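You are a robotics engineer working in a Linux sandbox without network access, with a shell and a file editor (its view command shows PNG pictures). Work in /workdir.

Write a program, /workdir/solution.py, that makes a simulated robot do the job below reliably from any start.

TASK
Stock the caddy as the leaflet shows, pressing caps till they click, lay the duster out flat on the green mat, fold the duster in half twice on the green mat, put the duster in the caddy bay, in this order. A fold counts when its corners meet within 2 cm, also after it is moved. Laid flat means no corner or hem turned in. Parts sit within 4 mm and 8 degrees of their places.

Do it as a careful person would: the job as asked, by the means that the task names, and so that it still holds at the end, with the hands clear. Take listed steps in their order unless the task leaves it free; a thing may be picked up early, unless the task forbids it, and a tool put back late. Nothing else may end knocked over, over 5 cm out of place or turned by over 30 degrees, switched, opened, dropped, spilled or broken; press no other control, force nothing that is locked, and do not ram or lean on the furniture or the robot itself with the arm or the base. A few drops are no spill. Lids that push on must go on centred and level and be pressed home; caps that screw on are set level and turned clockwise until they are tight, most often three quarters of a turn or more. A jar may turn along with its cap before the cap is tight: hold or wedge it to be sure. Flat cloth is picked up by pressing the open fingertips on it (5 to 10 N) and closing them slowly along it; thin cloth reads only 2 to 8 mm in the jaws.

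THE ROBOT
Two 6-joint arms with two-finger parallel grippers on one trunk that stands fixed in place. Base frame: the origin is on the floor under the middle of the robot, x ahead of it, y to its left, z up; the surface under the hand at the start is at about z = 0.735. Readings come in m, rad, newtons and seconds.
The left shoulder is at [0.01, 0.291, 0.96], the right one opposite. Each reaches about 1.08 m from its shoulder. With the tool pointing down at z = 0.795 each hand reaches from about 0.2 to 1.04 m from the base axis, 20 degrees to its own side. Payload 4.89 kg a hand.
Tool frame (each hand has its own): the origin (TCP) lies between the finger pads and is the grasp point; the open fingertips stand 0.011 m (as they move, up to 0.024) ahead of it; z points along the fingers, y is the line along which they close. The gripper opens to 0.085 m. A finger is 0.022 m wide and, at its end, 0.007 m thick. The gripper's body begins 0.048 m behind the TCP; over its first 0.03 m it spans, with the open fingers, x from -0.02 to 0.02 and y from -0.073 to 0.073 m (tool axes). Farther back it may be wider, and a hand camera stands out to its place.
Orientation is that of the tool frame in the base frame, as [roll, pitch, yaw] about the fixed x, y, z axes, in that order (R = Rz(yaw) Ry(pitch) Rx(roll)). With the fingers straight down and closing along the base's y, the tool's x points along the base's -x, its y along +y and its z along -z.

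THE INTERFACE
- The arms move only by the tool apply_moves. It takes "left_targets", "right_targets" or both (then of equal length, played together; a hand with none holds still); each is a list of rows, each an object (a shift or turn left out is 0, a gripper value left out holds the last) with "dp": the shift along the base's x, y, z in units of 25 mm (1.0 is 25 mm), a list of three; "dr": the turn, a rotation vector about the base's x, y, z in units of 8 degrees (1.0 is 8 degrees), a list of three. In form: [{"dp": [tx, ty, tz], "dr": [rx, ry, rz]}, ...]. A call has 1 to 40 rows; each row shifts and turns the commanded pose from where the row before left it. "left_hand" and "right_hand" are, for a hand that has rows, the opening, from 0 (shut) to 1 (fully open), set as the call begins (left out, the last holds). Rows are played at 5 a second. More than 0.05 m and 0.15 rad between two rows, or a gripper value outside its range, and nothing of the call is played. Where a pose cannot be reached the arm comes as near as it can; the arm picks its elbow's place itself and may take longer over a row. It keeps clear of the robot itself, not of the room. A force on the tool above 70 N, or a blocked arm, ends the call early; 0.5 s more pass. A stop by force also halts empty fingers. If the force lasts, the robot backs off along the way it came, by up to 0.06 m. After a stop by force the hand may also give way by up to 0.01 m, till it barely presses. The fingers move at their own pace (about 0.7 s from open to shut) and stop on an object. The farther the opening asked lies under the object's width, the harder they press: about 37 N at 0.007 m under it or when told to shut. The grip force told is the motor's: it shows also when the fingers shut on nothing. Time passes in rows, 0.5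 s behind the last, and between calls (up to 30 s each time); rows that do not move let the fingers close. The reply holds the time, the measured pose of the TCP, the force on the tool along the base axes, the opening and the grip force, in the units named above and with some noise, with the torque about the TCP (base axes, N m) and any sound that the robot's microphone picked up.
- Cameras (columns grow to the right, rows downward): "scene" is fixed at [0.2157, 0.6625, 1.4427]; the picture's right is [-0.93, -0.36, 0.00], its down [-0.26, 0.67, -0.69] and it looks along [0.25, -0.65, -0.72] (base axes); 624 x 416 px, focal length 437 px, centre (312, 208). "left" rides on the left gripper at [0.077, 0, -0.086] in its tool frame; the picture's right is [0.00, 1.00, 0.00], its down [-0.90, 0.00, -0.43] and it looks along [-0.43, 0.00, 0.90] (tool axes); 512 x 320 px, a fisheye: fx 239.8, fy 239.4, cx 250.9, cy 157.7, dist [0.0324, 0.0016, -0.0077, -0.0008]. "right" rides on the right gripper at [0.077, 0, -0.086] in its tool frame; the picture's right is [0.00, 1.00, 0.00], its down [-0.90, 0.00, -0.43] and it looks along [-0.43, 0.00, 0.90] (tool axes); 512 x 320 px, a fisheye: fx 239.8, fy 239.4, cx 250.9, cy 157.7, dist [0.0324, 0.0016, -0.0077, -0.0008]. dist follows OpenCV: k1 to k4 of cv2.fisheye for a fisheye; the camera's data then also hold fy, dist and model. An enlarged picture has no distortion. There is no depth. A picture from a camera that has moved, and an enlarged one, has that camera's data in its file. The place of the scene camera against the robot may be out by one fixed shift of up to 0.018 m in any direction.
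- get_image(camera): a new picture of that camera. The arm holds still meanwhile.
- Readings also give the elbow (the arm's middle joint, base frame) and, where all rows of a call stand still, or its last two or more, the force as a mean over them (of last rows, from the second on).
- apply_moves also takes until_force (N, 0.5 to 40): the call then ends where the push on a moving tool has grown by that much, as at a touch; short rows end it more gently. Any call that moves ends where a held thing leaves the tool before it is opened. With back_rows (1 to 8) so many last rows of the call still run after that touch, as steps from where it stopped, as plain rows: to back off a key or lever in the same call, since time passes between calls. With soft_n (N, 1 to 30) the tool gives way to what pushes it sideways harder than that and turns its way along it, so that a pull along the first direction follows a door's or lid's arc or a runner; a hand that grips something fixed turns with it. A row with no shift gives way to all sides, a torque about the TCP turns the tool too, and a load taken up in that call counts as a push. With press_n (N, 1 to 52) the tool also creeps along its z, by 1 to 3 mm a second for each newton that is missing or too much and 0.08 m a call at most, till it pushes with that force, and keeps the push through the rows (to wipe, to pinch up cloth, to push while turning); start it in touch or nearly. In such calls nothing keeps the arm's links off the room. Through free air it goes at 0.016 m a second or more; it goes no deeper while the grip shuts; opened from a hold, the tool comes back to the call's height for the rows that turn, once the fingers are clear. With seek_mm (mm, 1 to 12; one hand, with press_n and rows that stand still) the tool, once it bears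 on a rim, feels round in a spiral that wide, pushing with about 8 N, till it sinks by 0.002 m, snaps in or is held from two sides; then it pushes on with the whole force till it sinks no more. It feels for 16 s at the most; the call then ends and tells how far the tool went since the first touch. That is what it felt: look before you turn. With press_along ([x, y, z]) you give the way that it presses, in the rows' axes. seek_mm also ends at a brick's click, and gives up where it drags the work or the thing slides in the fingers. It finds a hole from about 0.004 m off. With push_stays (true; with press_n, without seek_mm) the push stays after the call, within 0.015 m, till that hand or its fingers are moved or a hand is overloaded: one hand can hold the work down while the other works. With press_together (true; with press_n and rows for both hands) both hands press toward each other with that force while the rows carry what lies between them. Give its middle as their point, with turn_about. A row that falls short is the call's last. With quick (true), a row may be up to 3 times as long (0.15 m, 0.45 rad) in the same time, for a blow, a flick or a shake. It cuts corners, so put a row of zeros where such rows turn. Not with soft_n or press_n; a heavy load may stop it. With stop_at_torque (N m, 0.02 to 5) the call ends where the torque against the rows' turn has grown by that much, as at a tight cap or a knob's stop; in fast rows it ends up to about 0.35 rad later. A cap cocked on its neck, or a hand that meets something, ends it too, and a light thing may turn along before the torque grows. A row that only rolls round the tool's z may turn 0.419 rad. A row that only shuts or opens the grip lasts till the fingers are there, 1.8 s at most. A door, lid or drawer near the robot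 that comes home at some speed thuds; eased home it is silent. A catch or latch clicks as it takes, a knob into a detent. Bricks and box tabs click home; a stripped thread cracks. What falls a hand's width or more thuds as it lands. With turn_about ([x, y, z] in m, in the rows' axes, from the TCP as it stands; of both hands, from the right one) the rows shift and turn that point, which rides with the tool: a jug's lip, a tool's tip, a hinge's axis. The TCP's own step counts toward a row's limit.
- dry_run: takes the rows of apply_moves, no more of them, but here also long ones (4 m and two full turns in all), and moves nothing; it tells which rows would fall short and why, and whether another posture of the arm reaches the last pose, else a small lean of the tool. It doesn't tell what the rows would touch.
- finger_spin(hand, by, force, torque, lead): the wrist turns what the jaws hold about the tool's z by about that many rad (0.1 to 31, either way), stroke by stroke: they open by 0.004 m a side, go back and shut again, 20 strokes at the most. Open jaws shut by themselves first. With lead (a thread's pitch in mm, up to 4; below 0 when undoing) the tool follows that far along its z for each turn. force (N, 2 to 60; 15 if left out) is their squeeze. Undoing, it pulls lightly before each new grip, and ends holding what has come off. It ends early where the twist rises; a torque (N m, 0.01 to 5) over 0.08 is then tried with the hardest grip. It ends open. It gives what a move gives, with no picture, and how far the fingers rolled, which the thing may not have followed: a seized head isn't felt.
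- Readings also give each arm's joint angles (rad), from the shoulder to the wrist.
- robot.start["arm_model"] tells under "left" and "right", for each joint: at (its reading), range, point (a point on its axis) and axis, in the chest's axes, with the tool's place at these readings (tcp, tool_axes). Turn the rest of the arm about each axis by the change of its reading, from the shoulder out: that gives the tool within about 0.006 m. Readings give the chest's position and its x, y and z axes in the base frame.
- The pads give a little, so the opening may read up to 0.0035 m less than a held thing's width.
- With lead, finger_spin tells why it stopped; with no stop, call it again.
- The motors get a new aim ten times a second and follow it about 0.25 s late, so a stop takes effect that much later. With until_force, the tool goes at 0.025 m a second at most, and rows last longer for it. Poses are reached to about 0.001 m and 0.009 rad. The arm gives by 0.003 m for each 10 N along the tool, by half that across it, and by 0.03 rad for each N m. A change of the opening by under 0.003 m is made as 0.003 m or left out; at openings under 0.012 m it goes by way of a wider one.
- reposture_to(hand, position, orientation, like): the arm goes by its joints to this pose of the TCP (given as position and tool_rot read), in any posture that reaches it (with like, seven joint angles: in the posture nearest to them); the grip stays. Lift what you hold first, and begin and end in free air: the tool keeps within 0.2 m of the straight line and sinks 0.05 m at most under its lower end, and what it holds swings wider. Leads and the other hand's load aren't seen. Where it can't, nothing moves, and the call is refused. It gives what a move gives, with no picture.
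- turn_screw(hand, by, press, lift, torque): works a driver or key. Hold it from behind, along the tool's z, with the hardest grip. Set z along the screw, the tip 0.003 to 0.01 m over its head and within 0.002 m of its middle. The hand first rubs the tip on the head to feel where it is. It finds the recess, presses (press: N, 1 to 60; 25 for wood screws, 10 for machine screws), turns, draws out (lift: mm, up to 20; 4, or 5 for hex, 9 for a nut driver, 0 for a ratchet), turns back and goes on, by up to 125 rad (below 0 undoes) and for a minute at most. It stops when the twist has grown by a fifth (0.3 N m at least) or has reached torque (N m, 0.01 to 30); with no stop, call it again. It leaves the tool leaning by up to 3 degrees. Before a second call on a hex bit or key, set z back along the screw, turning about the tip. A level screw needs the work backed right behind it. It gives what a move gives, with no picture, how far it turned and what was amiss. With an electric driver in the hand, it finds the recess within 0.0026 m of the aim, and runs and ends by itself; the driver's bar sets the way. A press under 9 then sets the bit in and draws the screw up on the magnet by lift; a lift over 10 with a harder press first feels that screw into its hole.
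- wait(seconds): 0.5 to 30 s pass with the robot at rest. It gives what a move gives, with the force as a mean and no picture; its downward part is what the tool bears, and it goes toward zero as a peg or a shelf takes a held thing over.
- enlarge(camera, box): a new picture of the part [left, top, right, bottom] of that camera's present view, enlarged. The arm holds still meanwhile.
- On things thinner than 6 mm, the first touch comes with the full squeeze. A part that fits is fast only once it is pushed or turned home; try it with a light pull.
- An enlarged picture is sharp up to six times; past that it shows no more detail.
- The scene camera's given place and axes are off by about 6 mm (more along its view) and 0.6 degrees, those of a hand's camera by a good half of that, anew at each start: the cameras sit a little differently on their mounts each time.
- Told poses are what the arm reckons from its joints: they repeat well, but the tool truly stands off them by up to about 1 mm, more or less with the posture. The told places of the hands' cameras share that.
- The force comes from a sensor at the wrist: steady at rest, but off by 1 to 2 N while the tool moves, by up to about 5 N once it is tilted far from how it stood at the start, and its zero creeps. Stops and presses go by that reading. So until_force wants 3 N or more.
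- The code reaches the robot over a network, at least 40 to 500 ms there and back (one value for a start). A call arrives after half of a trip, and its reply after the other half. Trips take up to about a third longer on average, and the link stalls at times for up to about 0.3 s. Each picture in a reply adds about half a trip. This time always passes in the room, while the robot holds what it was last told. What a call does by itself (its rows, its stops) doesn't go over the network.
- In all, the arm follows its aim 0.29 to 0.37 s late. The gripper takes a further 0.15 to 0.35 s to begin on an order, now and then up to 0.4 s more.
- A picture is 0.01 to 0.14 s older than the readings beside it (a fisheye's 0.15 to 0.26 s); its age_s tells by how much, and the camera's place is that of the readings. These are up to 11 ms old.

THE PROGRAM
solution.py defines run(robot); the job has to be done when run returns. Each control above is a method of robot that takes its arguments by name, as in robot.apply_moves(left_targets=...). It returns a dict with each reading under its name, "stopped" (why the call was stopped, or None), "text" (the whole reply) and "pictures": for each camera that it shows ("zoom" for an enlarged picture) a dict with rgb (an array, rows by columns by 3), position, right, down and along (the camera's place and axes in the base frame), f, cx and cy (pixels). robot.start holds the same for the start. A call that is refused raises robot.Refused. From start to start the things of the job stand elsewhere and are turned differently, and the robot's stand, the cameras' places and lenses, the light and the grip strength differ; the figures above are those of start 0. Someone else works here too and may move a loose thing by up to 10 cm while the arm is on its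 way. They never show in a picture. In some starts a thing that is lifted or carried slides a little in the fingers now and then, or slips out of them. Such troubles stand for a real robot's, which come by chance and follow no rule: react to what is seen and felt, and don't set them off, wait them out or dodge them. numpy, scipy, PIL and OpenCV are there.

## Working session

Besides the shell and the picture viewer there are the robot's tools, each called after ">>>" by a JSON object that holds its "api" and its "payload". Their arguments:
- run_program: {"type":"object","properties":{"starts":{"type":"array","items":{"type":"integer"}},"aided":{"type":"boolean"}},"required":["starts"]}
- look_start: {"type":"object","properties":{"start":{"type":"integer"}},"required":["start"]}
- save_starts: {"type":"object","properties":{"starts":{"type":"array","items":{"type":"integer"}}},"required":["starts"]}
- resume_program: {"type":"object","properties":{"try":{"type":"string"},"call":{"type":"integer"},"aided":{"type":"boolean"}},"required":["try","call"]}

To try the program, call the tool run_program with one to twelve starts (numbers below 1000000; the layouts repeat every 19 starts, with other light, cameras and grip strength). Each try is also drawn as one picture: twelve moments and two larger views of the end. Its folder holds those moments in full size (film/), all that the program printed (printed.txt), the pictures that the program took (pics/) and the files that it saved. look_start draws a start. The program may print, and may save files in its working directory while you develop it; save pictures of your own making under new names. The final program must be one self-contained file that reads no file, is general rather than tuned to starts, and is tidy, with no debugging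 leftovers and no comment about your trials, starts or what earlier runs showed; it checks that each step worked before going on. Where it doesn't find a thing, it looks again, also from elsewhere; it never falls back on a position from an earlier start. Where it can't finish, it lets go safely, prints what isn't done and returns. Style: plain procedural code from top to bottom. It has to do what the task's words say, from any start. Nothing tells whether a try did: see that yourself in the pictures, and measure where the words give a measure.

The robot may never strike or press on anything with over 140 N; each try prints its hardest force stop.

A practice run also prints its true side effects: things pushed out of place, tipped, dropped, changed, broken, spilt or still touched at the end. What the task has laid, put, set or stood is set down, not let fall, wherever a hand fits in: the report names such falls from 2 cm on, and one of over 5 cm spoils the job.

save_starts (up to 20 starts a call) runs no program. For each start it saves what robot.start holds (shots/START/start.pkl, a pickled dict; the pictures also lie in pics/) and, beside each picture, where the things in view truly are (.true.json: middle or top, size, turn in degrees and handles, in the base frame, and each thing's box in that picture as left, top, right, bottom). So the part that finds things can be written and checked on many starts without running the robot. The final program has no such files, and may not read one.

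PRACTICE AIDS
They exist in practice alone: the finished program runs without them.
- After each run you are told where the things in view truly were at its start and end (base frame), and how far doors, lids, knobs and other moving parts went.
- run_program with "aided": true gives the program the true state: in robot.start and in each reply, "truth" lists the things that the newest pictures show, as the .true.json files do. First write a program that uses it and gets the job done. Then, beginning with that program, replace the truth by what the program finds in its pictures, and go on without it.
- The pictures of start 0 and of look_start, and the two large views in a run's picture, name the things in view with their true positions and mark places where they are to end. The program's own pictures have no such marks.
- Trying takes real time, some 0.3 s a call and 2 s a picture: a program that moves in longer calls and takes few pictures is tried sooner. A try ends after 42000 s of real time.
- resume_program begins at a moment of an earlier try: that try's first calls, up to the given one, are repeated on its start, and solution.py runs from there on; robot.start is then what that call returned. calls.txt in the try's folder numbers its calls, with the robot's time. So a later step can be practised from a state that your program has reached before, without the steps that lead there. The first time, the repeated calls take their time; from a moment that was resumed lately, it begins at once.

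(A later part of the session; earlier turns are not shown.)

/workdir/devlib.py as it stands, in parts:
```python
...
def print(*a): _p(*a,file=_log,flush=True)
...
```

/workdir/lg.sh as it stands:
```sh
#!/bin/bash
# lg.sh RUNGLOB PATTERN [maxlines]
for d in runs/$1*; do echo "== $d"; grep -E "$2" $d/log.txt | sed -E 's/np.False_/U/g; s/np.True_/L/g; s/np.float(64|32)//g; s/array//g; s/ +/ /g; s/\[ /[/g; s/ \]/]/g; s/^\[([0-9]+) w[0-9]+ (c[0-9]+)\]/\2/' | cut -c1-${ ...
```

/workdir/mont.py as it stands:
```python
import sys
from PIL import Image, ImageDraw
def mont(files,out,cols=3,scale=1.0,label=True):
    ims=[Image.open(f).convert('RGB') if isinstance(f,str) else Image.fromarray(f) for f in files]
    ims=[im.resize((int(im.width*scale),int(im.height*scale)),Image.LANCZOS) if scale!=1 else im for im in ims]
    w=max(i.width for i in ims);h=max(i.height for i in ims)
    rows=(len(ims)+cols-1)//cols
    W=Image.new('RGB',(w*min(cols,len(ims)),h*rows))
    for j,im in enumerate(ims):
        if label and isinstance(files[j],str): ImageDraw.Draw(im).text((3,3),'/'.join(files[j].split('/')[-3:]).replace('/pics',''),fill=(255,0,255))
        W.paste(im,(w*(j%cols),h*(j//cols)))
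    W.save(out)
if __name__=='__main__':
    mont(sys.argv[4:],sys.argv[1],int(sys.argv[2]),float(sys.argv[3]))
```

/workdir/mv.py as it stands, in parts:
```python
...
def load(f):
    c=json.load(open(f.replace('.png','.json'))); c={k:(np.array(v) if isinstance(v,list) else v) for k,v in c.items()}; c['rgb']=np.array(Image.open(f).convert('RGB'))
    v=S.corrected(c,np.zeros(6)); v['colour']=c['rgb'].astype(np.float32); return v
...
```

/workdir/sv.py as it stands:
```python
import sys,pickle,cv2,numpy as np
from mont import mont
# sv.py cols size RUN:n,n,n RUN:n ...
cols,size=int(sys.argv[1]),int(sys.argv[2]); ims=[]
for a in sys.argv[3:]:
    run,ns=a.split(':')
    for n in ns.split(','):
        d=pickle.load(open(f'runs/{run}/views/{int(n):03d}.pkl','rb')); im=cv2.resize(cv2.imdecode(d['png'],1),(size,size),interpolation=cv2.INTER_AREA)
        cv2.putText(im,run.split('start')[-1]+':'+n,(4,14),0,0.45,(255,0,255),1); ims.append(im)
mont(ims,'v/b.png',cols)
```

View /workdir/v/b.png

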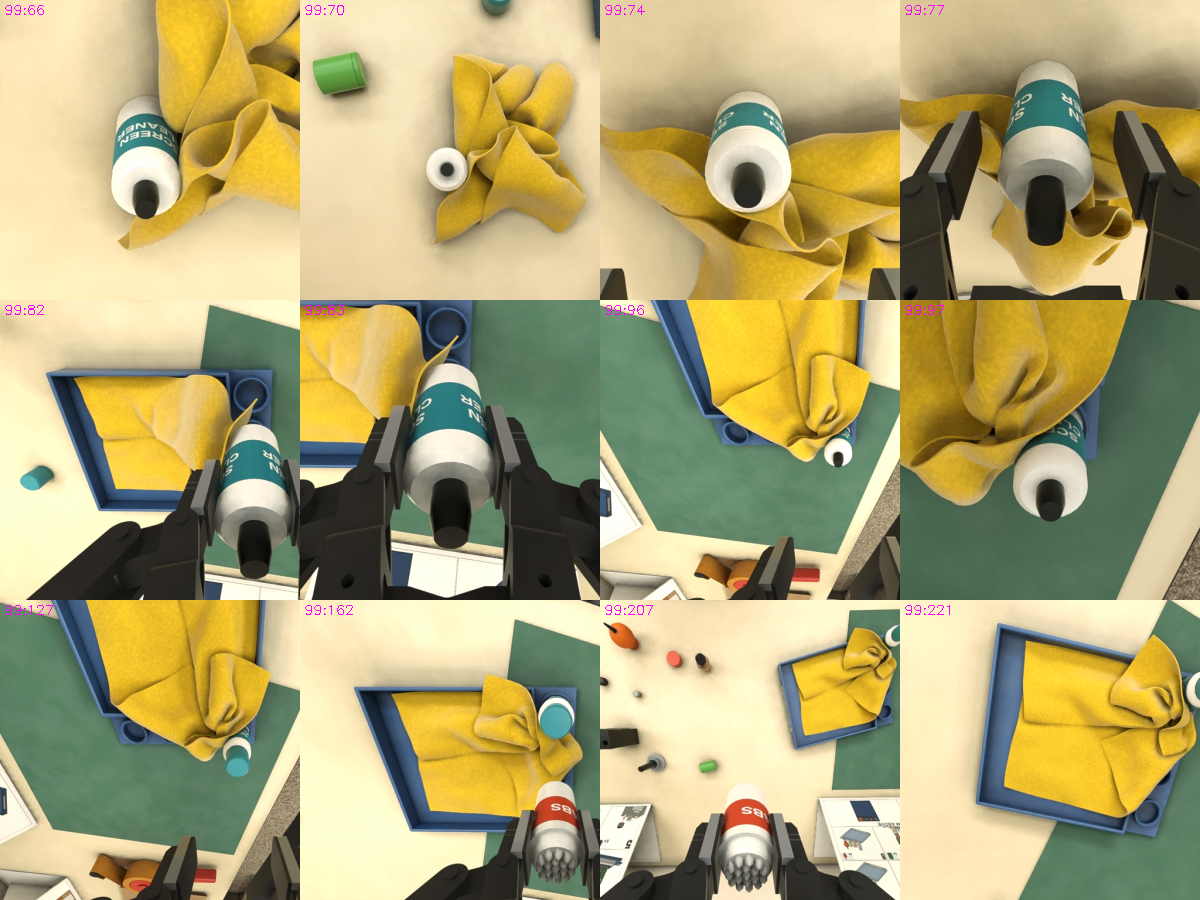

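```bash
cd /workdir && python3 sv.py 4 240 066_start61:82,83 057_start42:82,83 && echo ok; grep -h "duster" shots/4/*scene*.true.json shots/4/pics/*scene*.true.json 2>/dev/null | head -3; python3 - <<'E'
import glob,json
for s in range(19):
    fs=glob.glob(f'/workdir/shots/{s}/**/*scene*.true.json',recursive=True)
    if not fs: continue
    d=json.load(open(fs[0])); L=d if isinstance(d,list) else d.get('things',d)
    for t in L:
        if 'duster' in str(t.get('name','')): print(s,t.get('size'),end='; ')
E
```

```text
ok
{"time_s": 0.0, "things": [{"name": "cleaning caddy", "centre": [0.434, -0.035, 0.749], "size": [0.202, 0.251, 0.026], "yaw": 15.0, "tilt": 1, "foot_top_z": [0.735, 0.764], "box": [295, 181, 397, 248]}, {"name": "cleaner bottle", "centre": [0.686, -0.258, 0.779], "size": [0.034, 0.034, 0.088], "yaw": 174.0, "tilt": 0, "foot_top_z": [0.735, 0.823], "box": [256, 138, 269, 155]}, {"name": "swab tube", "centre": [0.332, -0.275, 0.77], "size": [0.028, 0.028, 0.07], "yaw": -112.0, "tilt": 0, "foot_top_z": [0.735, 0.804], "box": [386, 150, 398, 178]}, {"name": "dusting brush", "centre": [0.371, -0.35, 0.775], "size": [0.028, 0.028, 0.08], "yaw": -29.0, "tilt": 0, "foot_top_z": [0.735, 0.815], "box": [375, 136, 385, 164]}, {"name": "air blower", "centre": [0.32, -0.519, 0.787], "size": [0.043, 0.043, 0.104], "yaw": 99.0, "tilt": 0, "foot_top_z": [0.735, 0.839], "box": [393, 110, 407, 144]}, {"name": "bottle cap", "centre": [0.538, -0.222, 0.747], "size": [0.027, 0.027, 0.025], "yaw": 150.0, "tilt": 0, "foot_top_z": [0.735, 0.76], "box": [308, 167, 318, 180]}, {"name": "tube cap", "centre": [0.356, -0.423, 0.745], "size": [0.031, 0.031, 0.02], "yaw": 83.0, "tilt": 0, "foot_top_z": [0.735, 0.755], "box": [383, 146, 391, 156]}, {"name": "brush cap", "centre":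 [0.609, -0.357, 0.749], "size": [0.028, 0.028, 0.04], "yaw": -76.0, "tilt": 90, "foot_top_z": [0.735, 0.763], "box": [293, 145, 303, 158]}, {"name": "duster", "centre": [0.669, -0.2, 0.757], "corners": [[0.59, -0.154, 0.736], [0.593, -0.257, 0.764], [0.76, -0.273, 0.748], [0.742, -0.136, 0.741]], "top_z": 0.808, "own_corners": [[0.614, -0.227, 0.736], [0.59, -0.154, 0.736], [0.736, -0.223, 0.748], [0.76, -0.273, 0.748]], "lies_open": 0.2, "box": [229, 147, 297, 187]}, {"name": "green mat", "top": [0.465, 0.179, 0.737], "size": [0.4, 0.42], "yaw": -89.0}, {"name": "caddy bay", "top": [0.44, -0.059, 0.742], "size": [0.192, 0.192], "yaw": 15.0}, {"name": "radio housing", "centre": [0.531, -0.57, 0.795], "size": [0.063, 0.041, 0.12], "yaw": -89.0, "tilt": 0, "foot_top_z": [0.735, 0.855], "box": [328, 94, 343, 136]}, {"name": "short antenna", "centre": [0.6, -0.499, 0.784], "size": [0.017, 0.017, 0.086], "yaw": 91.0, "tilt": 0, "foot_top_z": [0.741, 0.827], "box": [308, 111, 313, 133]}, {"name": "leaflet", "centre": [0.794, 0.158, 0.868], "size": [0.42, 0.193, 0.265], "yaw": -89.0, "tilt": 0, "foot_top_z": [0.735, 1.0], "box": [13, 91, 233, 326]}, {"name": "antenna holder", "centre": [0.6, -0.499, 0.747], "size": [0.048, 0.048, 0.024], "yaw": -89.0, "tilt": 0, "foot_top_z": [0.735, 0.759], "box": [303, 131, 318, 142]}, {"name": "channel knob", "centre": [0.43, -0.522, 0.745], "size": [0.015, 0.015, 0.02], "yaw": 91.0, "tilt": 0, "foot_top_z": [0.735, 0.755], "box": [362, 133, 366, 141]}]}
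0 None; 1 None; 2 None; 3 None; 4 None; 5 None; 6 None; 7 None; 8 None; 9 None; 10 None; 11 None; 12 None; 13 None; 14 None; 15 None; 16 None; 17 None; 18 None; 
```

View /workdir/v/b.png

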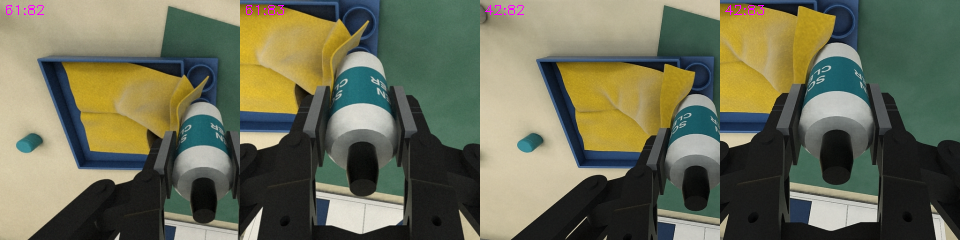

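```bash
cd /workdir && cat f3.py | head -30; python3 f3.py 089; python3 f3.py 081
```

```text
# f3.py RUN.. : corners (FB,FT,NT,NB) of every packet in the packet's axes; best common shift
import sys,glob,re,numpy as np,itertools
D=[]
for d in sorted(sum([glob.glob(f'runs/{a}*') for a in sys.argv[1:]],[])):
    order=None
    for l in open(d+'/log.txt'):
        if ' T view' in l: view=np.array(eval(l[l.index('[['):]))
        if 'folded? 0' in l: flat=view
        if '] strip' in l:
            far=np.argsort(-view[:,0]); f=sorted(far[:2],key=lambda i:-flat[i,1]); n=sorted(far[2:],key=lambda i:flat[i,1]); 
            # the half that lay left in the flat state ends up on top?
            order=[f[1],f[0],n[1],n[0]]; so=np.r_[view[order[2],:2]-view[order[3],:2],view[order[1],:2]-view[order[0],:2]]; sz=view[order,2]-738
        if 'OFF packet' in l and order:
            k=np.array(eval(l[l.index('[['):l.index(']]')+2]))[order].astype(float); k[:,:2]-=k[:2,:2].mean(0); D.append((d[5:],k,so,sz))
def sp(k,dim): return max(np.linalg.norm((a-b)[:dim]) for a,b in itertools.combinations(k,2))
def adj(k,dim): return max(np.linalg.norm((k[i]-k[i-1])[:dim]) for i in range(4))
for n,k,so,sz in D: print(n,' '.join('(%3d,%3d,%2d)'%tuple(c) for c in k),'xy %d 3D %d adj %d %d'%(sp(k,2),sp(k,3),adj(k,2),adj(k,3)),'strip',so,sz)
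for dx in (0,-3,-6,-9):
    print(dx,[ '%d: %.1f/%.1f'%(dy,np.mean([sp(k+np.outer([0,0,1,1],[dx,dy,0]),2) for _,k,_,_ in D]),max(sp(k+np.outer([0,0,1,1],[dx,dy,0]),2) for _,k,_,_ in D)) for dy in (-2,0,2,4,6)])
089_start102 (  3, -2, 0) ( -3,  2, 5) (  9, -9, 4) ( -1,  2, 7) xy 16 3D 17 adj 16 17 strip [ 0 -3  1 -2] [0 8 7 0]
089_start102 (  2, -1, 0) ( -2,  1, 3) (  8,-11, 3) ( -3, -1, 5) xy 15 3D 15 adj 15 15 strip [ 0 -3  1 -2] [0 8 7 0]
089_start103 (  1, -3, 0) ( -1,  3, 4) (  9, -3, 0) (  0,  6, 7) xy 13 3D 15 adj 13 15 strip [1 0 4 1] [ 7 12  6  5]
089_start103 (  0,  0, 1) (  0,  0, 4) (  9, -4, 0) ( -1,  2, 6) xy 12 3D 13 adj 12 13 strip [1 0 4 1] [ 7 12  6  5]
089_start106 (  5,  0, 0) ( -5,  0, 8) (  9,-10,13) ( -8,  0, 8) xy 20 3D 21 adj 20 21 strip [-5  4 -7 -3] [ 0 12  0  0]
089_start106 (  5,  0, 0) ( -5,  0,10) (  9,-12,11) (-13, -1, 4) xy 24 3D 25 adj 24 25 strip [-5  4 -7 -3] [ 0 12  0  0]
089_start107 (  1,  0, 0) ( -1,  0,10) (  5, -4, 7) ( -1,  2,15) xy 9 3D 15 adj 9 15 strip [ 5  5  3 -3] [ 0 12  3  0]
089_start107 (  1,  0, 0) ( -1,  0, 9) (  3, -5, 7) ( -4, -3,17) xy 7 3D 17 adj 7 17 strip [ 5  5  3 -3] [ 0 12  3  0]
089_start109 (  0,  0, 0) (  0,  0, 2) ( 13, -7, 6) ( -1,  1, 9) xy 16 3D 16 adj 16 16 strip [-1  2 -2  0] [0 4 6 4]
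089_start109 (  0,  0, 0) (  0,  0, 2) (  9,-10, 6) ( -2, -2,11) xy 14 3D 15 adj 14 15 strip [-1  2 -2  0] [0 4 6 4]
089_start110 (  1,  1, 0) ( -1, -1, 2) ( 16, -7, 5) (  3,  3, 8) xy 18 3D 18 adj 18 18 strip [ 0  1 -4 -5] [ 0 13  5  3]
089_start110 (  0,  1, 0) (  0, -1, 6) ( 12, -7, 9) (  0, -1,10) xy 14 3D 17 adj 14 14 strip [ 0  1 -4 -5] [ 0 13  5  3]
089_start111 (  0,  1, 0) (  0, -1, 6) ( 18,-10, 4) (  4, -2,12) xy 21 3D 21 adj 21 21 strip [ 0  0 -5 -1] [3 6 2 0]
089_start95 (  1,  2, 0) ( -1, -2, 9) (  7, -5, 4) ( -9,  0,21) xy 18 3D 24 adj 18 24 strip [-3 -1 -6 -7] [ 0  8 10  0]
089_start96 ( -9,-16, 0) (  9, 16, 0) ( 15, 12, 2) (  2, 20, 9) xy 37 3D 38 adj 37 38 strip [-2 -1 -3 24] [10 21 12  2]
089_start96 ( -2,  0, 0) (  2,  0, 5) (  7, -3, 8) ( -6,  3,13) xy 15 3D 16 adj 15 16 strip [-2 -1 -3 24] [10 21 12  2]
089_start97 (  0,  0, 0) (  0,  0, 5) (  9,  0, 6) ( -7,  6,16) xy 18 3D 20 adj 18 20 strip [-5  0 -4 -2] [ 0 11 11  1]
0 ['-2: 17.7/36.7', '0: 17.3/37.6', '2: 17.1/39.6', '4: 17.2/41.5', '6: 17.4/43.4']
-3 ['-2: 17.1/36.7', '0: 16.9/36.9', '2: 16.9/38.8', '4: 17.0/40.8', '6: 17.3/42.8']
-6 ['-2: 17.0/36.7', '0: 16.9/36.7', '2: 17.0/38.3', '4: 17.4/40.3', '6: 17.8/42.3']
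-9 ['-2: 17.8/36.7', '0: 17.8/36.7', '2: 18.1/38.1', '4: 18.5/40.0', '6: 19.1/42.0']
081_start79 (  2,  2, 0) ( -2, -2,14) (  8, -3, 7) ( -2, -2,25) xy 11 3D 25 adj 11 25 strip [12  0 -6 -9] [ 0 19 20  3]
081_start79 (  0,  1, 0) (  0, -1,12) (  7, -6, 7) ( -3, -6,22) xy 10 3D 23 adj 10 23 strip [12  0 -6 -9] [ 0 19 20  3]
081_start81 (  3,  3, 0) ( -3, -3,10) ( 17, -6, 7) (  1,  2,18) xy 21 3D 21 adj 21 21 strip [ -2   1 -12  -8] [ 0 11  6  0]
081_start81 (  3,  2, 0) ( -3, -2,10) ( 14, -4, 2) ( -1,  0,17) xy 17 3D 21 adj 17 21 strip [ -2   1 -12  -8] [ 0 11  6  0]
081_start82 (  5,  4, 0) ( -5, -4, 1) ( 18, -3,17) ( -2,  1,27) xy 23 3D 28 adj 23 28 strip [ -6  -1 -12 -13] [ 5 13 10  0]
081_start82 (  4,  3, 1) ( -4, -3, 0) ( 18, -8, 6) (  2, -5,19) xy 23 3D 24 adj 23 24 strip [ -6  -1 -12 -13] [ 5 13 10  0]
081_start85 (  2,  1, 0) ( -2, -1, 2) ( 13, -6, 3) (  3,  0, 6) xy 16 3D 16 adj 16 16 strip [  1   1 -10  -4] [ 0  4 13 11]
081_start85 (  2,  1, 0) ( -2, -1, 2) ( 13,-11, 6) (  4, -6,10) xy 18 3D 19 adj 18 19 strip [  1   1 -10  -4] [ 0  4 13 11]
081_start86 (  2,  4, 0) ( -2, -4, 9) (  3,  2,12) ( -9, 10,13) xy 15 3D 18 adj 15 18 strip [-8 -2 -9 -6] [ 0 10  0  0]
081_start86 (  7,  3, 0) ( -7, -3, 9) (  0, -7,15) ( -9,  2,12) xy 17 3D 20 adj 17 20 strip [-8 -2 -9 -6] [ 0 10  0  0]
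081_start92 ( -3, -6, 0) (  3,  6, 3) ( -8,-14, 8) (  4,  0, 5) xy 23 3D 24 adj 23 24 strip [14 -1  8 12] [1 6 7 0]
081_start92 ( -2,  0, 0) (  2,  0, 1) (-12,-17, 0) (  0,-11, 1) xy 22 3D 22 adj 22 22 strip [14 -1  8 12] [1 6 7 0]
081_start93 (  0,  1, 0) (  0, -1, 7) ( 18,-10, 4) (  6, -3,15) xy 21 3D 21 adj 20 20 strip [-2  1 -2 -3] [ 0  9 10  8]
081_start93 (  0,  0, 0) (  0,  0, 6) ( 15,-11, 7) (  1, -6,16) xy 19 3D 20 adj 19 19 strip [-2  1 -2 -3] [ 0  9 10  8]
081_start94 (  0, -1, 0) (  0,  1, 1) ( 13, -9, 3) (  0,  2,10) xy 17 3D 18 adj 17 18 strip [ 0  0 -1  0] [ 0 14  2  0]
081_start94 (  0,  0, 0) (  0,  0, 2) ( 10, -8, 4) ( -3,  1,10) xy 17 3D 18 adj 17 18 strip [ 0  0 -1  0] [ 0 14  2  0]
0 ['-2: 19.2/25.5', '0: 18.5/23.7', '2: 18.1/23.2', '4: 17.9/23.5', '6: 17.9/24.0']
-3 ['-2: 18.2/26.9', '0: 17.7/25.2', '2: 17.3/23.6', '4: 17.1/22.0', '6: 17.0/22.4']
-6 ['-2: 18.3/28.6', '0: 17.7/27.0', '2: 17.3/25.6', '4: 17.1/24.4', '6: 17.0/23.9']
-9 ['-2: 18.8/30.5', '0: 18.3/29.2', '2: 18.0/28.0', '4: 17.9/26.9', '6: 17.8/26.5']
```

```bash
cd /workdir && cat > e4.py <<'E'
import pickle, numpy as np, collections, itertools
from scipy.optimize import minimize
R=pickle.load(open('pairs.pkl','rb'))
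S=collections.defaultdict(list)
for x in R: S[(x['r'],x['n'])].append(x)
N={s:L for s,L in S.items() if not any(x['old'] for x in L)}
P=[x for L in N.values() for x in L]
print(len(N),'states; with good',sum(any(x['good'] for x in L) for L in N.values()),'pairs',len(P),sum(x['good'] for x in P))
F={'share':lambda x:x['share'],'rect':lambda x:x['rect'],'dspan':lambda x:abs(x['span']-0.255),'skmax':lambda x:x['sk'].max(),'skmin':lambda x:x['sk'].min(),'oddmax':lambda x:x['odd'].max(),'oddmin':lambda x:x['odd'].min(),'bulge':lambda x:x['bulge'],'deep':lambda x:x['deep'],'h1':lambda x:x['half'][0],'h2':lambda x:x['half'][1],'angmax':lambda x:max(x['ang']),'angmin':lambda x:min(x['ang']),'sin':lambda x:np.sin(x['dirn']),'abscos':lambda x:abs(np.cos(x['dirn']))}
X=np.array([[f(x) for f in F.values()] for x in P]); y=np.array([x['good'] for x in P],float); m,s=X.mean(0),X.std(0); Z=np.c_[(X-m)/s,np.ones(len(X))]
w=minimize(lambda w:np.logaddexp(0,Z@w).sum()-y@(Z@w)+0.5*w[:-1]@w[:-1],np.zeros(Z.shape[1])).x
print({k:round(v,2) for k,v in zip(F,w)})
for x,p in zip(P,Z@w): x['p']=1/(1+np.exp(-p))
for t in (0.2,0.3,0.4,0.5):
    B=[max(L,key=lambda x:x['p']) for L in N.values()]; B=[b for b in B if b['p']>t]; print(t,len(B),sum(b['good'] for b in B))
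G=[x for x in P if x['good']]
for k,f in F.items(): print(k,np.percentile([f(x) for x in G],[10,25,50,75,90]).round(3),np.percentile([f(x) for x in P if not x['good']],[25,50,75]).round(3))
E
python3 e4.py
```

```text
265 states; with good 134 pairs 1872 290
{'share': np.float64(0.2), 'rect': np.float64(-0.14), 'dspan': np.float64(-0.31), 'skmax': np.float64(0.03), 'skmin': np.float64(-0.34), 'oddmax': np.float64(0.12), 'oddmin': np.float64(-0.25), 'bulge': np.float64(-0.18), 'deep': np.float64(0.39), 'h1': np.float64(-0.41), 'h2': np.float64(0.32), 'angmax': np.float64(-0.2), 'angmin': np.float64(0.15), 'sin': np.float64(-0.6), 'abscos': np.float64(0.19)}
0.2 195 81
0.3 141 67
0.4 91 49
0.5 37 17
share [0.345 0.405 0.456 0.502 0.566] [0.369 0.427 0.484]
rect [0.546 0.576 0.651 0.711 0.789] [0.596 0.665 0.725]
dspan [0.005 0.011 0.024 0.051 0.077] [0.017 0.035 0.06 ]
skmax [0.127 0.203 0.472 0.74  0.984] [0.35  0.596 0.858]
skmin [0.02  0.057 0.131 0.266 0.449] [0.087 0.218 0.434]
oddmax [0.184 0.264 0.495 0.743 0.935] [0.365 0.59  0.792]
oddmin [0.017 0.033 0.091 0.219 0.412] [0.069 0.174 0.37 ]
bulge [0.009 0.016 0.027 0.044 0.12 ] [0.023 0.042 0.085]
deep [0.146 0.195 0.228 0.248 0.261] [0.139 0.183 0.222]
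h1 [0.012 0.053 0.079 0.099 0.113] [0.045 0.076 0.098]
h2 [-0.026  0.     0.021  0.07   0.091] [ 0.    -0.     0.044]
angmax [1.552 1.646 1.844 2.161 2.391] [1.739 2.001 2.26 ]
angmin [0.831 1.162 1.502 1.634 1.789] [1.07  1.496 1.708]
sin [-0.973 -0.819 -0.59  -0.033  0.897] [-0.745  0.157  0.946]
abscos [0.16  0.403 0.702 0.922 0.981] [0.194 0.518 0.792]
```

```bash
cd /workdir && cat > e5.py <<'E'
import pickle, numpy as np, collections, itertools
R=pickle.load(open('pairs.pkl','rb'))
S=collections.defaultdict(list)
for x in R: S[(x['r'],x['n'])].append(x)
N={s:L for s,L in S.items() if not any(x['old'] for x in L)}
al=lambda x:np.cos(x['dirn'])*0.1+np.sin(x['dirn'])*0.4
fl=lambda x:x['sk'].sum()+x['odd'].sum()+15*max(0,abs(x['span']-0.275)-0.02)+al(x)
base=lambda x:0.17<x['span']<0.32 and ((x['sk']<0.6)&(x['odd']<0.35)).any() and x['sk'].max()<0.9
out=[]
for sh,dp,h2,sp,sn,fm in itertools.product((0,0.45,0.5),(0,0.2,0.22),(-1,0.04,0.06,0.075),(0.17,0.21,0.23),(2,0),(1.2,1.8,9)):
    t=g=0
    for L in N.values():
        c=[x for x in L if base(x) and x['share']>sh and x['deep']>dp and x['half'][1]>h2 and x['span']>sp and np.sin(x['dirn'])<sn and fl(x)<fm]
        if c: t+=1; g+=min(c,key=fl)['good']
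    out.append((int(g),t,sh,dp,h2,sp,sn,fm))
for lam in (0.35,0.5,0.6):
    print(lam,sorted(out,key=lambda o:-(o[0]-lam*o[1]))[:4])
E
python3 e5.py
```

```text
0.35 [(60, 115, 0, 0.2, -1, 0.21, 0, 9), (58, 112, 0, 0.2, -1, 0.21, 0, 1.8), (52, 96, 0, 0.22, -1, 0.21, 0, 9), (59, 117, 0, 0.2, -1, 0.21, 2, 1.8)]
0.5 [(23, 33, 0, 0, 0.06, 0.23, 0, 1.8), (23, 33, 0, 0, 0.06, 0.23, 0, 9), (19, 26, 0, 0, 0.06, 0.23, 0, 1.2), (21, 30, 0, 0.2, 0.04, 0.23, 0, 1.2)]
0.6 [(19, 26, 0, 0, 0.06, 0.23, 0, 1.2), (19, 26, 0.45, 0.2, 0.06, 0.23, 0, 1.8), (19, 26, 0.45, 0.2, 0.06, 0.23, 0, 9), (17, 23, 0, 0.2, 0.06, 0.23, 0, 1.2)]
```

```bash
cd /workdir && cat plans.py; python3 - <<'E'
import pickle, numpy as np, collections
R=pickle.load(open('/workdir/pairs.pkl','rb'))
S=collections.defaultdict(list)
for x in R:
    if x['r'].startswith('089') or x['r'].startswith('081'): S[(x['r'],x['n'])].append(x)
al=lambda x:np.cos(x['dirn'])*0.1+np.sin(x['dirn'])*0.4
fl=lambda x:x['sk'].sum()+x['odd'].sum()+15*max(0,abs(x['span']-0.275)-0.02)+al(x)
base=lambda x:0.17<x['span']<0.32 and ((x['sk']<0.6)&(x['odd']<0.35)).any() and x['sk'].max()<0.9
A=lambda x:base(x) and x['half'][1]>0.06 and x['span']>0.23 and np.sin(x['dirn'])<0
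B=lambda x:base(x) and x['deep']>0.2 and x['span']>0.21 and np.sin(x['dirn'])<0
O=collections.defaultdict(str)
for (r,n),L in sorted(S.items()):
    ch='.' if not any(x['good'] for x in L) else ','
    for c,f in (('b',B),('a',A),('o',lambda x:x['old'])):
        k=[x for x in L if f(x)]
        if k: ch=c.upper() if min(k,key=fl)['good'] else c
    O[r]+=ch
for r in O: print(r,O[r])
E
```

```text
import sys,glob,re,cv2,numpy as np
# plans.py cols size RUN[:from-to] ... -> v/b.png : cropped plan views
cols,size=int(sys.argv[1]),int(sys.argv[2]); tiles=[]
for a in sys.argv[3:]:
    r,_,rg=a.partition(':'); lo,hi=(map(int,rg.split('-')) if rg else (0,99999))
    fs=sorted(glob.glob(f'runs/{r}/plan_*.png'),key=lambda f:int(re.findall(r'(\d+)\.png',f)[0]))
    for f in fs:
        n=int(re.findall(r'(\d+)\.png',f)[0])
        if not lo<=n<=hi: continue
        im=cv2.resize(cv2.imread(f)[70:530,70:530],(size,size),interpolation=cv2.INTER_AREA)
        cv2.putText(im,f"{r.split('start')[1]}:{n}",(3,14),0,0.5,(255,255,255),1); tiles.append(im)
while len(tiles)%cols: tiles.append(np.zeros_like(tiles[0]))
cv2.imwrite('v/b.png',np.vstack([np.hstack(tiles[i:i+cols]) for i in range(0,len(tiles),cols)]))
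081_start76 .bABoOO
081_start79 .BBOOo
081_start81 BOo
081_start82 ,bOOo
081_start83 Ba..bOo
081_start85 .boOo
081_start86 BOOo
081_start88 ,AA.AbA,O
081_start90 ,bab..,O
081_start92 ,.OOo
081_start93 AOo
081_start94 Oo
089_start102 ,.oOo
089_start103 oo
089_start106 .,Oo
089_start107 AAOo
089_start108 .,,A.OBaO.,BBaB.BO
089_start109 bOo
089_start110 BoOo
089_start111 B,OobBAbA,O
089_start95 ,.,A,Ab.,OO,OooOO
089_start96 ,bOo
089_start97 .BAOob..BabbObb,O
```

```bash
cd /workdir && W=120 ./lg.sh 089 "TIPS|OFF packet" | cut -c1-150; cat src/dev_head.py | sed -n 1,87p | cut -c1-220
```

```text
== runs/089_start102
c749 OFF packet 16 [[-5, 4, 5], [7, -8, 4], [-3, 4, 7], [1, -1, 0]] 0.761
c753 TIPS 16.5
c787 OFF packet 16 [[-3, 4, 3], [7, -8, 3], [-4, 2, 5], [1, 2, 0]] 0.764
c792 TIPS 16.4
== runs/089_start103
c659 OFF packet 15 [[-4, 3, 4], [-1, -4, 0], [-2, 6, 7], [7, -4, 0]] 0.759
c663 TIPS 14.8
c698 OFF packet 14 [[-2, 1, 4], [-2, 0, 1], [-3, 3, 6], [7, -4, 0]] 0.766
c703 TIPS 17.9
== runs/089_start106
c643 OFF packet 21 [[9, -8, 13], [-6, 3, 8], [5, 2, 0], [-9, 2, 8]] 0.757
c647 TIPS 11.2
c681 OFF packet 26 [[10, -9, 11], [-4, 4, 10], [6, 3, 0], [-12, 2, 4]] 0.766
c686 TIPS 18.7
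== runs/089_start107
c631 OFF packet 15 [[-2, 3, 15], [0, 0, 0], [-2, 1, 10], [4, -4, 7]] 0.755
c635 TIPS 8.2
c669 OFF packet 18 [[-4, -1, 17], [1, 2, 0], [-1, 2, 9], [3, -3, 7]] 0.759
c674 TIPS 8.7
== runs/089_start108
== runs/089_start109
c848 OFF packet 17 [[10, -6, 6], [-3, 2, 2], [-3, 1, 0], [-4, 3, 9]] 0.758
c852 TIPS 16.0
c888 OFF packet 15 [[8, -7, 6], [-1, 3, 2], [-2, 3, 0], [-4, 1, 11]] 0.766
c893 TIPS 16.6
== runs/089_start110
c697 OFF packet 19 [[-4, 2, 0], [-6, 0, 2], [11, -6, 5], [-2, 4, 8]] 0.758
c701 TIPS 16.1
c736 OFF packet 17 [[-3, 3, 0], [-4, 1, 6], [9, -5, 9], [-3, 1, 10]] 0.766
c741 TIPS 14.1
== runs/089_start111
c689 OFF packet 21 [[-5, 4, 0], [-6, 2, 6], [13, -7, 4], [-1, 1, 12]] 0.757
c693 TIPS 21.1
== runs/089_start95
c1050 OFF packet 25 [[2, 4, 0], [-1, -1, 9], [8, -4, 4], [-9, 2, 21]] 0.759
c1054 TIPS 20.2
== runs/089_start96
c658 OFF packet 39 [[11, 4, 2], [-2, 12, 9], [-13, -24, 0], [5, 8, 0]] 0.76
c662 TIPS 15.8
c696 OFF packet 16 [[7, -3, 8], [-7, 3, 13], [-3, 0, 0], [2, 0, 5]] 0.757
c701 TIPS 18.3
== runs/089_start97
c636 OFF packet 20 [[0, -2, 0], [-8, 5, 16], [9, -1, 6], [-1, -1, 5]] 0.758
c640 TIPS 19.0
== runs/089_start99
import os, time, pickle, traceback
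_log = open("log.txt", "a"); _t0 = time.time(); _n = [0]
def log(*a): print(f"[{bot['now']['t']:.0f} w{time.time()-_t0:.0f} c{_n[0]}]", *a, file=_log, flush=True)
def log_picture(name, colour): cv2.imwrite(f"{name}_{_n[0]:03d}.png", np.clip(colour, 0, 255).astype(np.uint8)[..., ::-1])
TAG = [""]
def log_view(view):
    d = {k: v for k, v in view.items() if k not in ("rgb", "colour")}
    d["png"] = cv2.imencode(".png", view["rgb"])[1]; d["tag"] = TAG[0]; d["truth"] = dict(TRUTH); d["now"] = {k: v for k, v in bot["now"].items() if k.startswith(("left_", "right_"))}
    d["mount"] = dict(bot["mount"]); d["balance"] = dict(bot["balance"])
    os.makedirs("views", exist_ok=True); pickle.dump(d, open(f"views/{_n[0]:03d}.pkl", "wb"))
TRUTH = {}
def log_truth(tag, hand):
    if not TRUTH: return
    if hand: bot["robot"].get_image(camera="scene")
    d = TRUTH.get("duster")
    if d:
        k = np.array(d["own_corners"])
        log(" T", tag, d["lies_open"], d["top_z"], np.round((k - (here(hand)[:3] if hand else 0)) * 1000).astype(int).tolist())
TN = {'bottle':'cleaner bottle','tube':'swab tube','brush':'dusting brush','blower':'air blower'}
def log_error(name, item):
    t = TRUTH.get(TN.get(name, name))
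    if t: log(" T err", ((middle_of(item) - t["centre"]) * 1000).round(1), t["tilt"])
def log_caddy(name):
    t = TRUTH.get("caddy bay")
    if t: log(" T caddy", ((bot["caddy"]["place"] - t["top"]) * 1000).round(1)[:2], np.degrees(wrap(bearing(bot["caddy"]["axes"][:, 0]) - np.radians(t["yaw"] + 90))).round(1))
def log_held(name, held):
    t = TRUTH.get(TN.get(name, name))
    if t: log(" T held", ((np.array(t["centre"]) - middle_of(held)) @ tool_axes(here("right")) * 1000).round(1), t["tilt"])
def log_placed(name):
    if not TRUTH: return
    bot["robot"].get_image(camera="right"); t = TRUTH.get(TN.get(name, name))
    log(" T placed", name, ((np.array(t["centre"]) - socket_point(name)) @ bot["caddy"]["axes"] * 1000).round(1), t["tilt"])
def startno(): return int(os.getcwd().split("start")[-1].split("_")[0])
class Spy:
    def __init__(s, r):
        s.r = r; s.start = r.start; s.Refused = r.Refused; s.seen(r.start)
    def seen(s, got):
        for t in got.get("truth") or []: TRUTH[t["name"]] = t
    def __getattr__(s, name):
        def call(**k):
            got = getattr(s.r, name)(**k); _n[0] += 1; s.seen(got)
            if got.get("stopped") and "as was asked" not in got["stopped"]: log("STOP", got["stopped"][:260])
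            if name == "dry_run":
                if "every row" not in got["text"]: log("DRY", got["text"][:140])
            elif name not in ("enlarge", "get_image"):
                for l in got["text"].split("\n"):
                    if not l.startswith(("t:", "left_", "right_", "chest", "stopped", "left joints allow", "right joints allow", "stops so far")): log("TXT", l[:220])
            return got
        return call
def dev_begin(robot):
    robot = Spy(robot)
    lens = {h: robot.start["pictures"].get(h) or robot.get_image(camera=h)["pictures"][h] for h in SIDE}
    bot.update(robot=robot, now=robot.start if "left_position" in robot.start else robot.r.wait(seconds=0.5), lens=lens,
               survey=[], lays=[], clicks=0, stocked=[], mount={h: np.zeros(6) for h in SIDE}, balance={h: np.ones(3, np.float32) for h in SIDE})
    return robot
def log_stop(attempt):
    if attempt >= bot.get("most", 99): raise RuntimeError("enough")
PEEK = [False]
def log_peek(hand, size=0.12):
    if PEEK[0]: log_picture("peek", np.rot90(look(hand, fingertips(here(hand)), size)["rgb"], 2))
def log_caddy_state():
    if not TRUTH: return
    bot["robot"].get_image(camera="right"); t = TRUTH["cleaning caddy"]
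    log(" T caddy", t["centre"], t["yaw"], t.get("tilt"), gap("right"), force("right"), bot["now"]["right_wrist_torque"])
STEPS = [0]; MINUTES = [999]
def log_stage(stage, tries):
    STEPS[0] += 1; log("STAGE", stage, tries)
    if STEPS[0] > bot.get("most", 99) or stage == 0 and time.time() - _t0 > 60 * MINUTES[0]: raise KeyError("enough")
LEV = {}
def log_lever(hands, zero):
    out = []
    for h in hands:
        w = np.array([*bot["now"][h + "_force"], *bot["now"][h + "_wrist_torque"]])
        if zero: LEV[h] = w
        else:
            w = w - LEV[h]; ax = tool_axes(here(h)); out.append((h[0], round(w[2], 1), round(1000 * (w[3:] @ ax[:, 0]) / max(w[2], 1)), round(1000 * (here(h)[2] - 0.7594), 1), round(length(here(h)[4:]), 1)))
    if out: log("lever", out)
def log_sides(rim, packet):
    if not packet: return
    log_offs("packet")
def log_offs(tag):
    if TRUTH: offs(tag)
def log_side():
    if not PEEK[0]: return
    p = bot.setdefault("scene", None) or bot["robot"].get_image(camera="scene")["pictures"]["scene"]; bot["scene"] = p
    u, v = project(dict(p, origin=p["position"], axes=np.array([p["right"], p["down"], p["along"]]).T), mat_point(0.03, -0.03, 0.79))
    log_picture("scene", bot["robot"].enlarge(camera="scene", box=[float(u - 65), float(v - 65), float(u + 65), float(v + 65)])["pictures"]["zoom"]["rgb"])
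```

```bash
cd /workdir && W=135 ./lg.sh 089_start108 "edge lay|pinched|span|STAGE|STOP|HELD|TROUBLE" 200 | tail -75
```

```text
== runs/089_start108
c75 STOP stopped in row 5 (right hand): the held thing left the tool; the commanded pose is now the measured one
c394 STAGE 0 0
c405 pinched ['right'] [0.0036] [0.7658]
c425 HELD right False 0.38
c435 pinched ['left'] [0.0] [0.7664]
c448 STOP stopped in row 2 (left hand): the held thing left the tool; the commanded pose is now the measured one
c448 pinched ['left'] [0.0] [0.766]
c461 pinched ['left'] [0.0016] [0.7666]
c477 STAGE 0 0
c488 pinched ['right'] [0.0024] [0.7645]
c507 HELD right False 0.3
c517 pinched ['left'] [0.0032] [0.7689]
c520 span 0.232 [-1. -1.2 0.6] [0.7 2.8 0.] 0.0032 0.0024
c534 HELD left True 0.34
c544 pinched ['right'] [0.0024] [0.764]
c547 span 0.174 [-1. -1.8 1.] [0.4 2.7 0.1] 0.0032 0.0024
c562 HELD right True 0.41
c572 pinched ['left'] [0.0024] [0.7659]
c575 span 0.235 [-1. -2.1 0.9] [0.8 3.3 0.1] 0.0024 0.0024
c589 HELD left True 0.51
c599 pinched ['right'] [0.0] [0.7637]
c612 pinched ['right'] [0.0024] [0.7647]
c615 span 0.19 [-1.4 -1.7 0.9] [0.3 2.4 -0.4] 0.0024 0.0024
c630 HELD right True 0.44
c640 pinched ['left'] [0.0024] [0.7662]
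c643 span 0.178 [-1.7 -0.7 0.8] [0.7 1.3 0.] 0.0024 0.0024
c658 HELD left True 0.63
c667 STAGE 0 0
c678 pinched ['right'] [0.0036] [0.7662]
c687 HELD right False 0.24
c697 pinched ['left'] [0.0027] [0.7658]
c700 span 0.291 [-1.4 -3.2 0.6] [0.2 3.2 0.] 0.0027 0.0036
c714 HELD left True 0.49
c724 pinched ['right'] [0.0032] [0.7636]
c737 STOP stopped in row 1 (right hand): the held thing left the tool; the commanded pose is now the measured one
c737 pinched ['right'] [0.0] [0.764]
c750 pinched ['right'] [0.002] [0.7641]
c753 span 0.185 [-1. -2.3 0.4] [-0.2 2.3 0.] 0.0027 0.002
c768 HELD right True 0.59
c778 pinched ['left'] [0.0024] [0.7663]
c781 span 0.291 [-1.2 -3. 0.4] [0. 2.6 -0.3] 0.0024 0.002
c795 HELD left True 0.46
c804 STAGE 0 0
c816 pinched ['right'] [0.0024] [0.7644]
c836 HELD right False 0.38
c846 pinched ['left'] [0.0027] [0.7642]
c849 span 0.262 [-0.6 -2.9 0.1] [0.5 2.5 -0.2] 0.0027 0.0024
c863 HELD left True 0.5
c873 pinched ['right'] [0.0024] [0.7641]
c876 span 0.21 [-1.1 -2.8 0.] [1. 2.7 -0.2] 0.0027 0.0024
c890 HELD right True 0.48
c900 pinched ['left'] [0.0024] [0.7641]
c903 span 0.187 [-0.4 -3.4 -0.3] [0.5 3.3 -0.2] 0.0024 0.0024
c917 HELD left True 0.56
c927 pinched ['right'] [0.0024] [0.764]
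c930 span 0.189 [-1. -2.5 0.1] [0.4 2.7 0.2] 0.0024 0.0024
c945 HELD right True 0.57
c955 pinched ['left'] [0.0027] [0.7659]
c958 span 0.229 [-0.7 -2.9 0.2] [0.9 2.8 0.3] 0.0027 0.0024
c972 HELD left True 0.43
c982 pinched ['right'] [0.0] [0.7646]
c995 pinched ['right'] [0.002] [0.764]
c998 span 0.149 [-1.1 -1.6 0.2] [0.5 0.9 0.7] 0.0027 0.002
c1017 STAGE 0 0
c1028 pinched ['right'] [0.0027] [0.7649]
c1037 HELD right False 0.44
c1047 pinched ['left'] [0.0044] [0.7659]
c1050 span 0.299 [-0.8 -3.1 -0.4] [1.2 3. 0.4] 0.0032 0.0027
c1064 HELD left True 0.51
c1074 pinched ['right'] [0.0] [0.7646]
c1087 pinched ['right'] [0.002] [0.764]
c1090 span 0.194 [-0.1 -2.5 0.4] [0.4 2.5 0.5] 0.0032 0.002
c1104 HELD right True 0.6
c1112 STAGE 0 0
```

```bash
cd /workdir && python3 plans.py 8 160 089_start108 && echo ok
```

```text
ok
```

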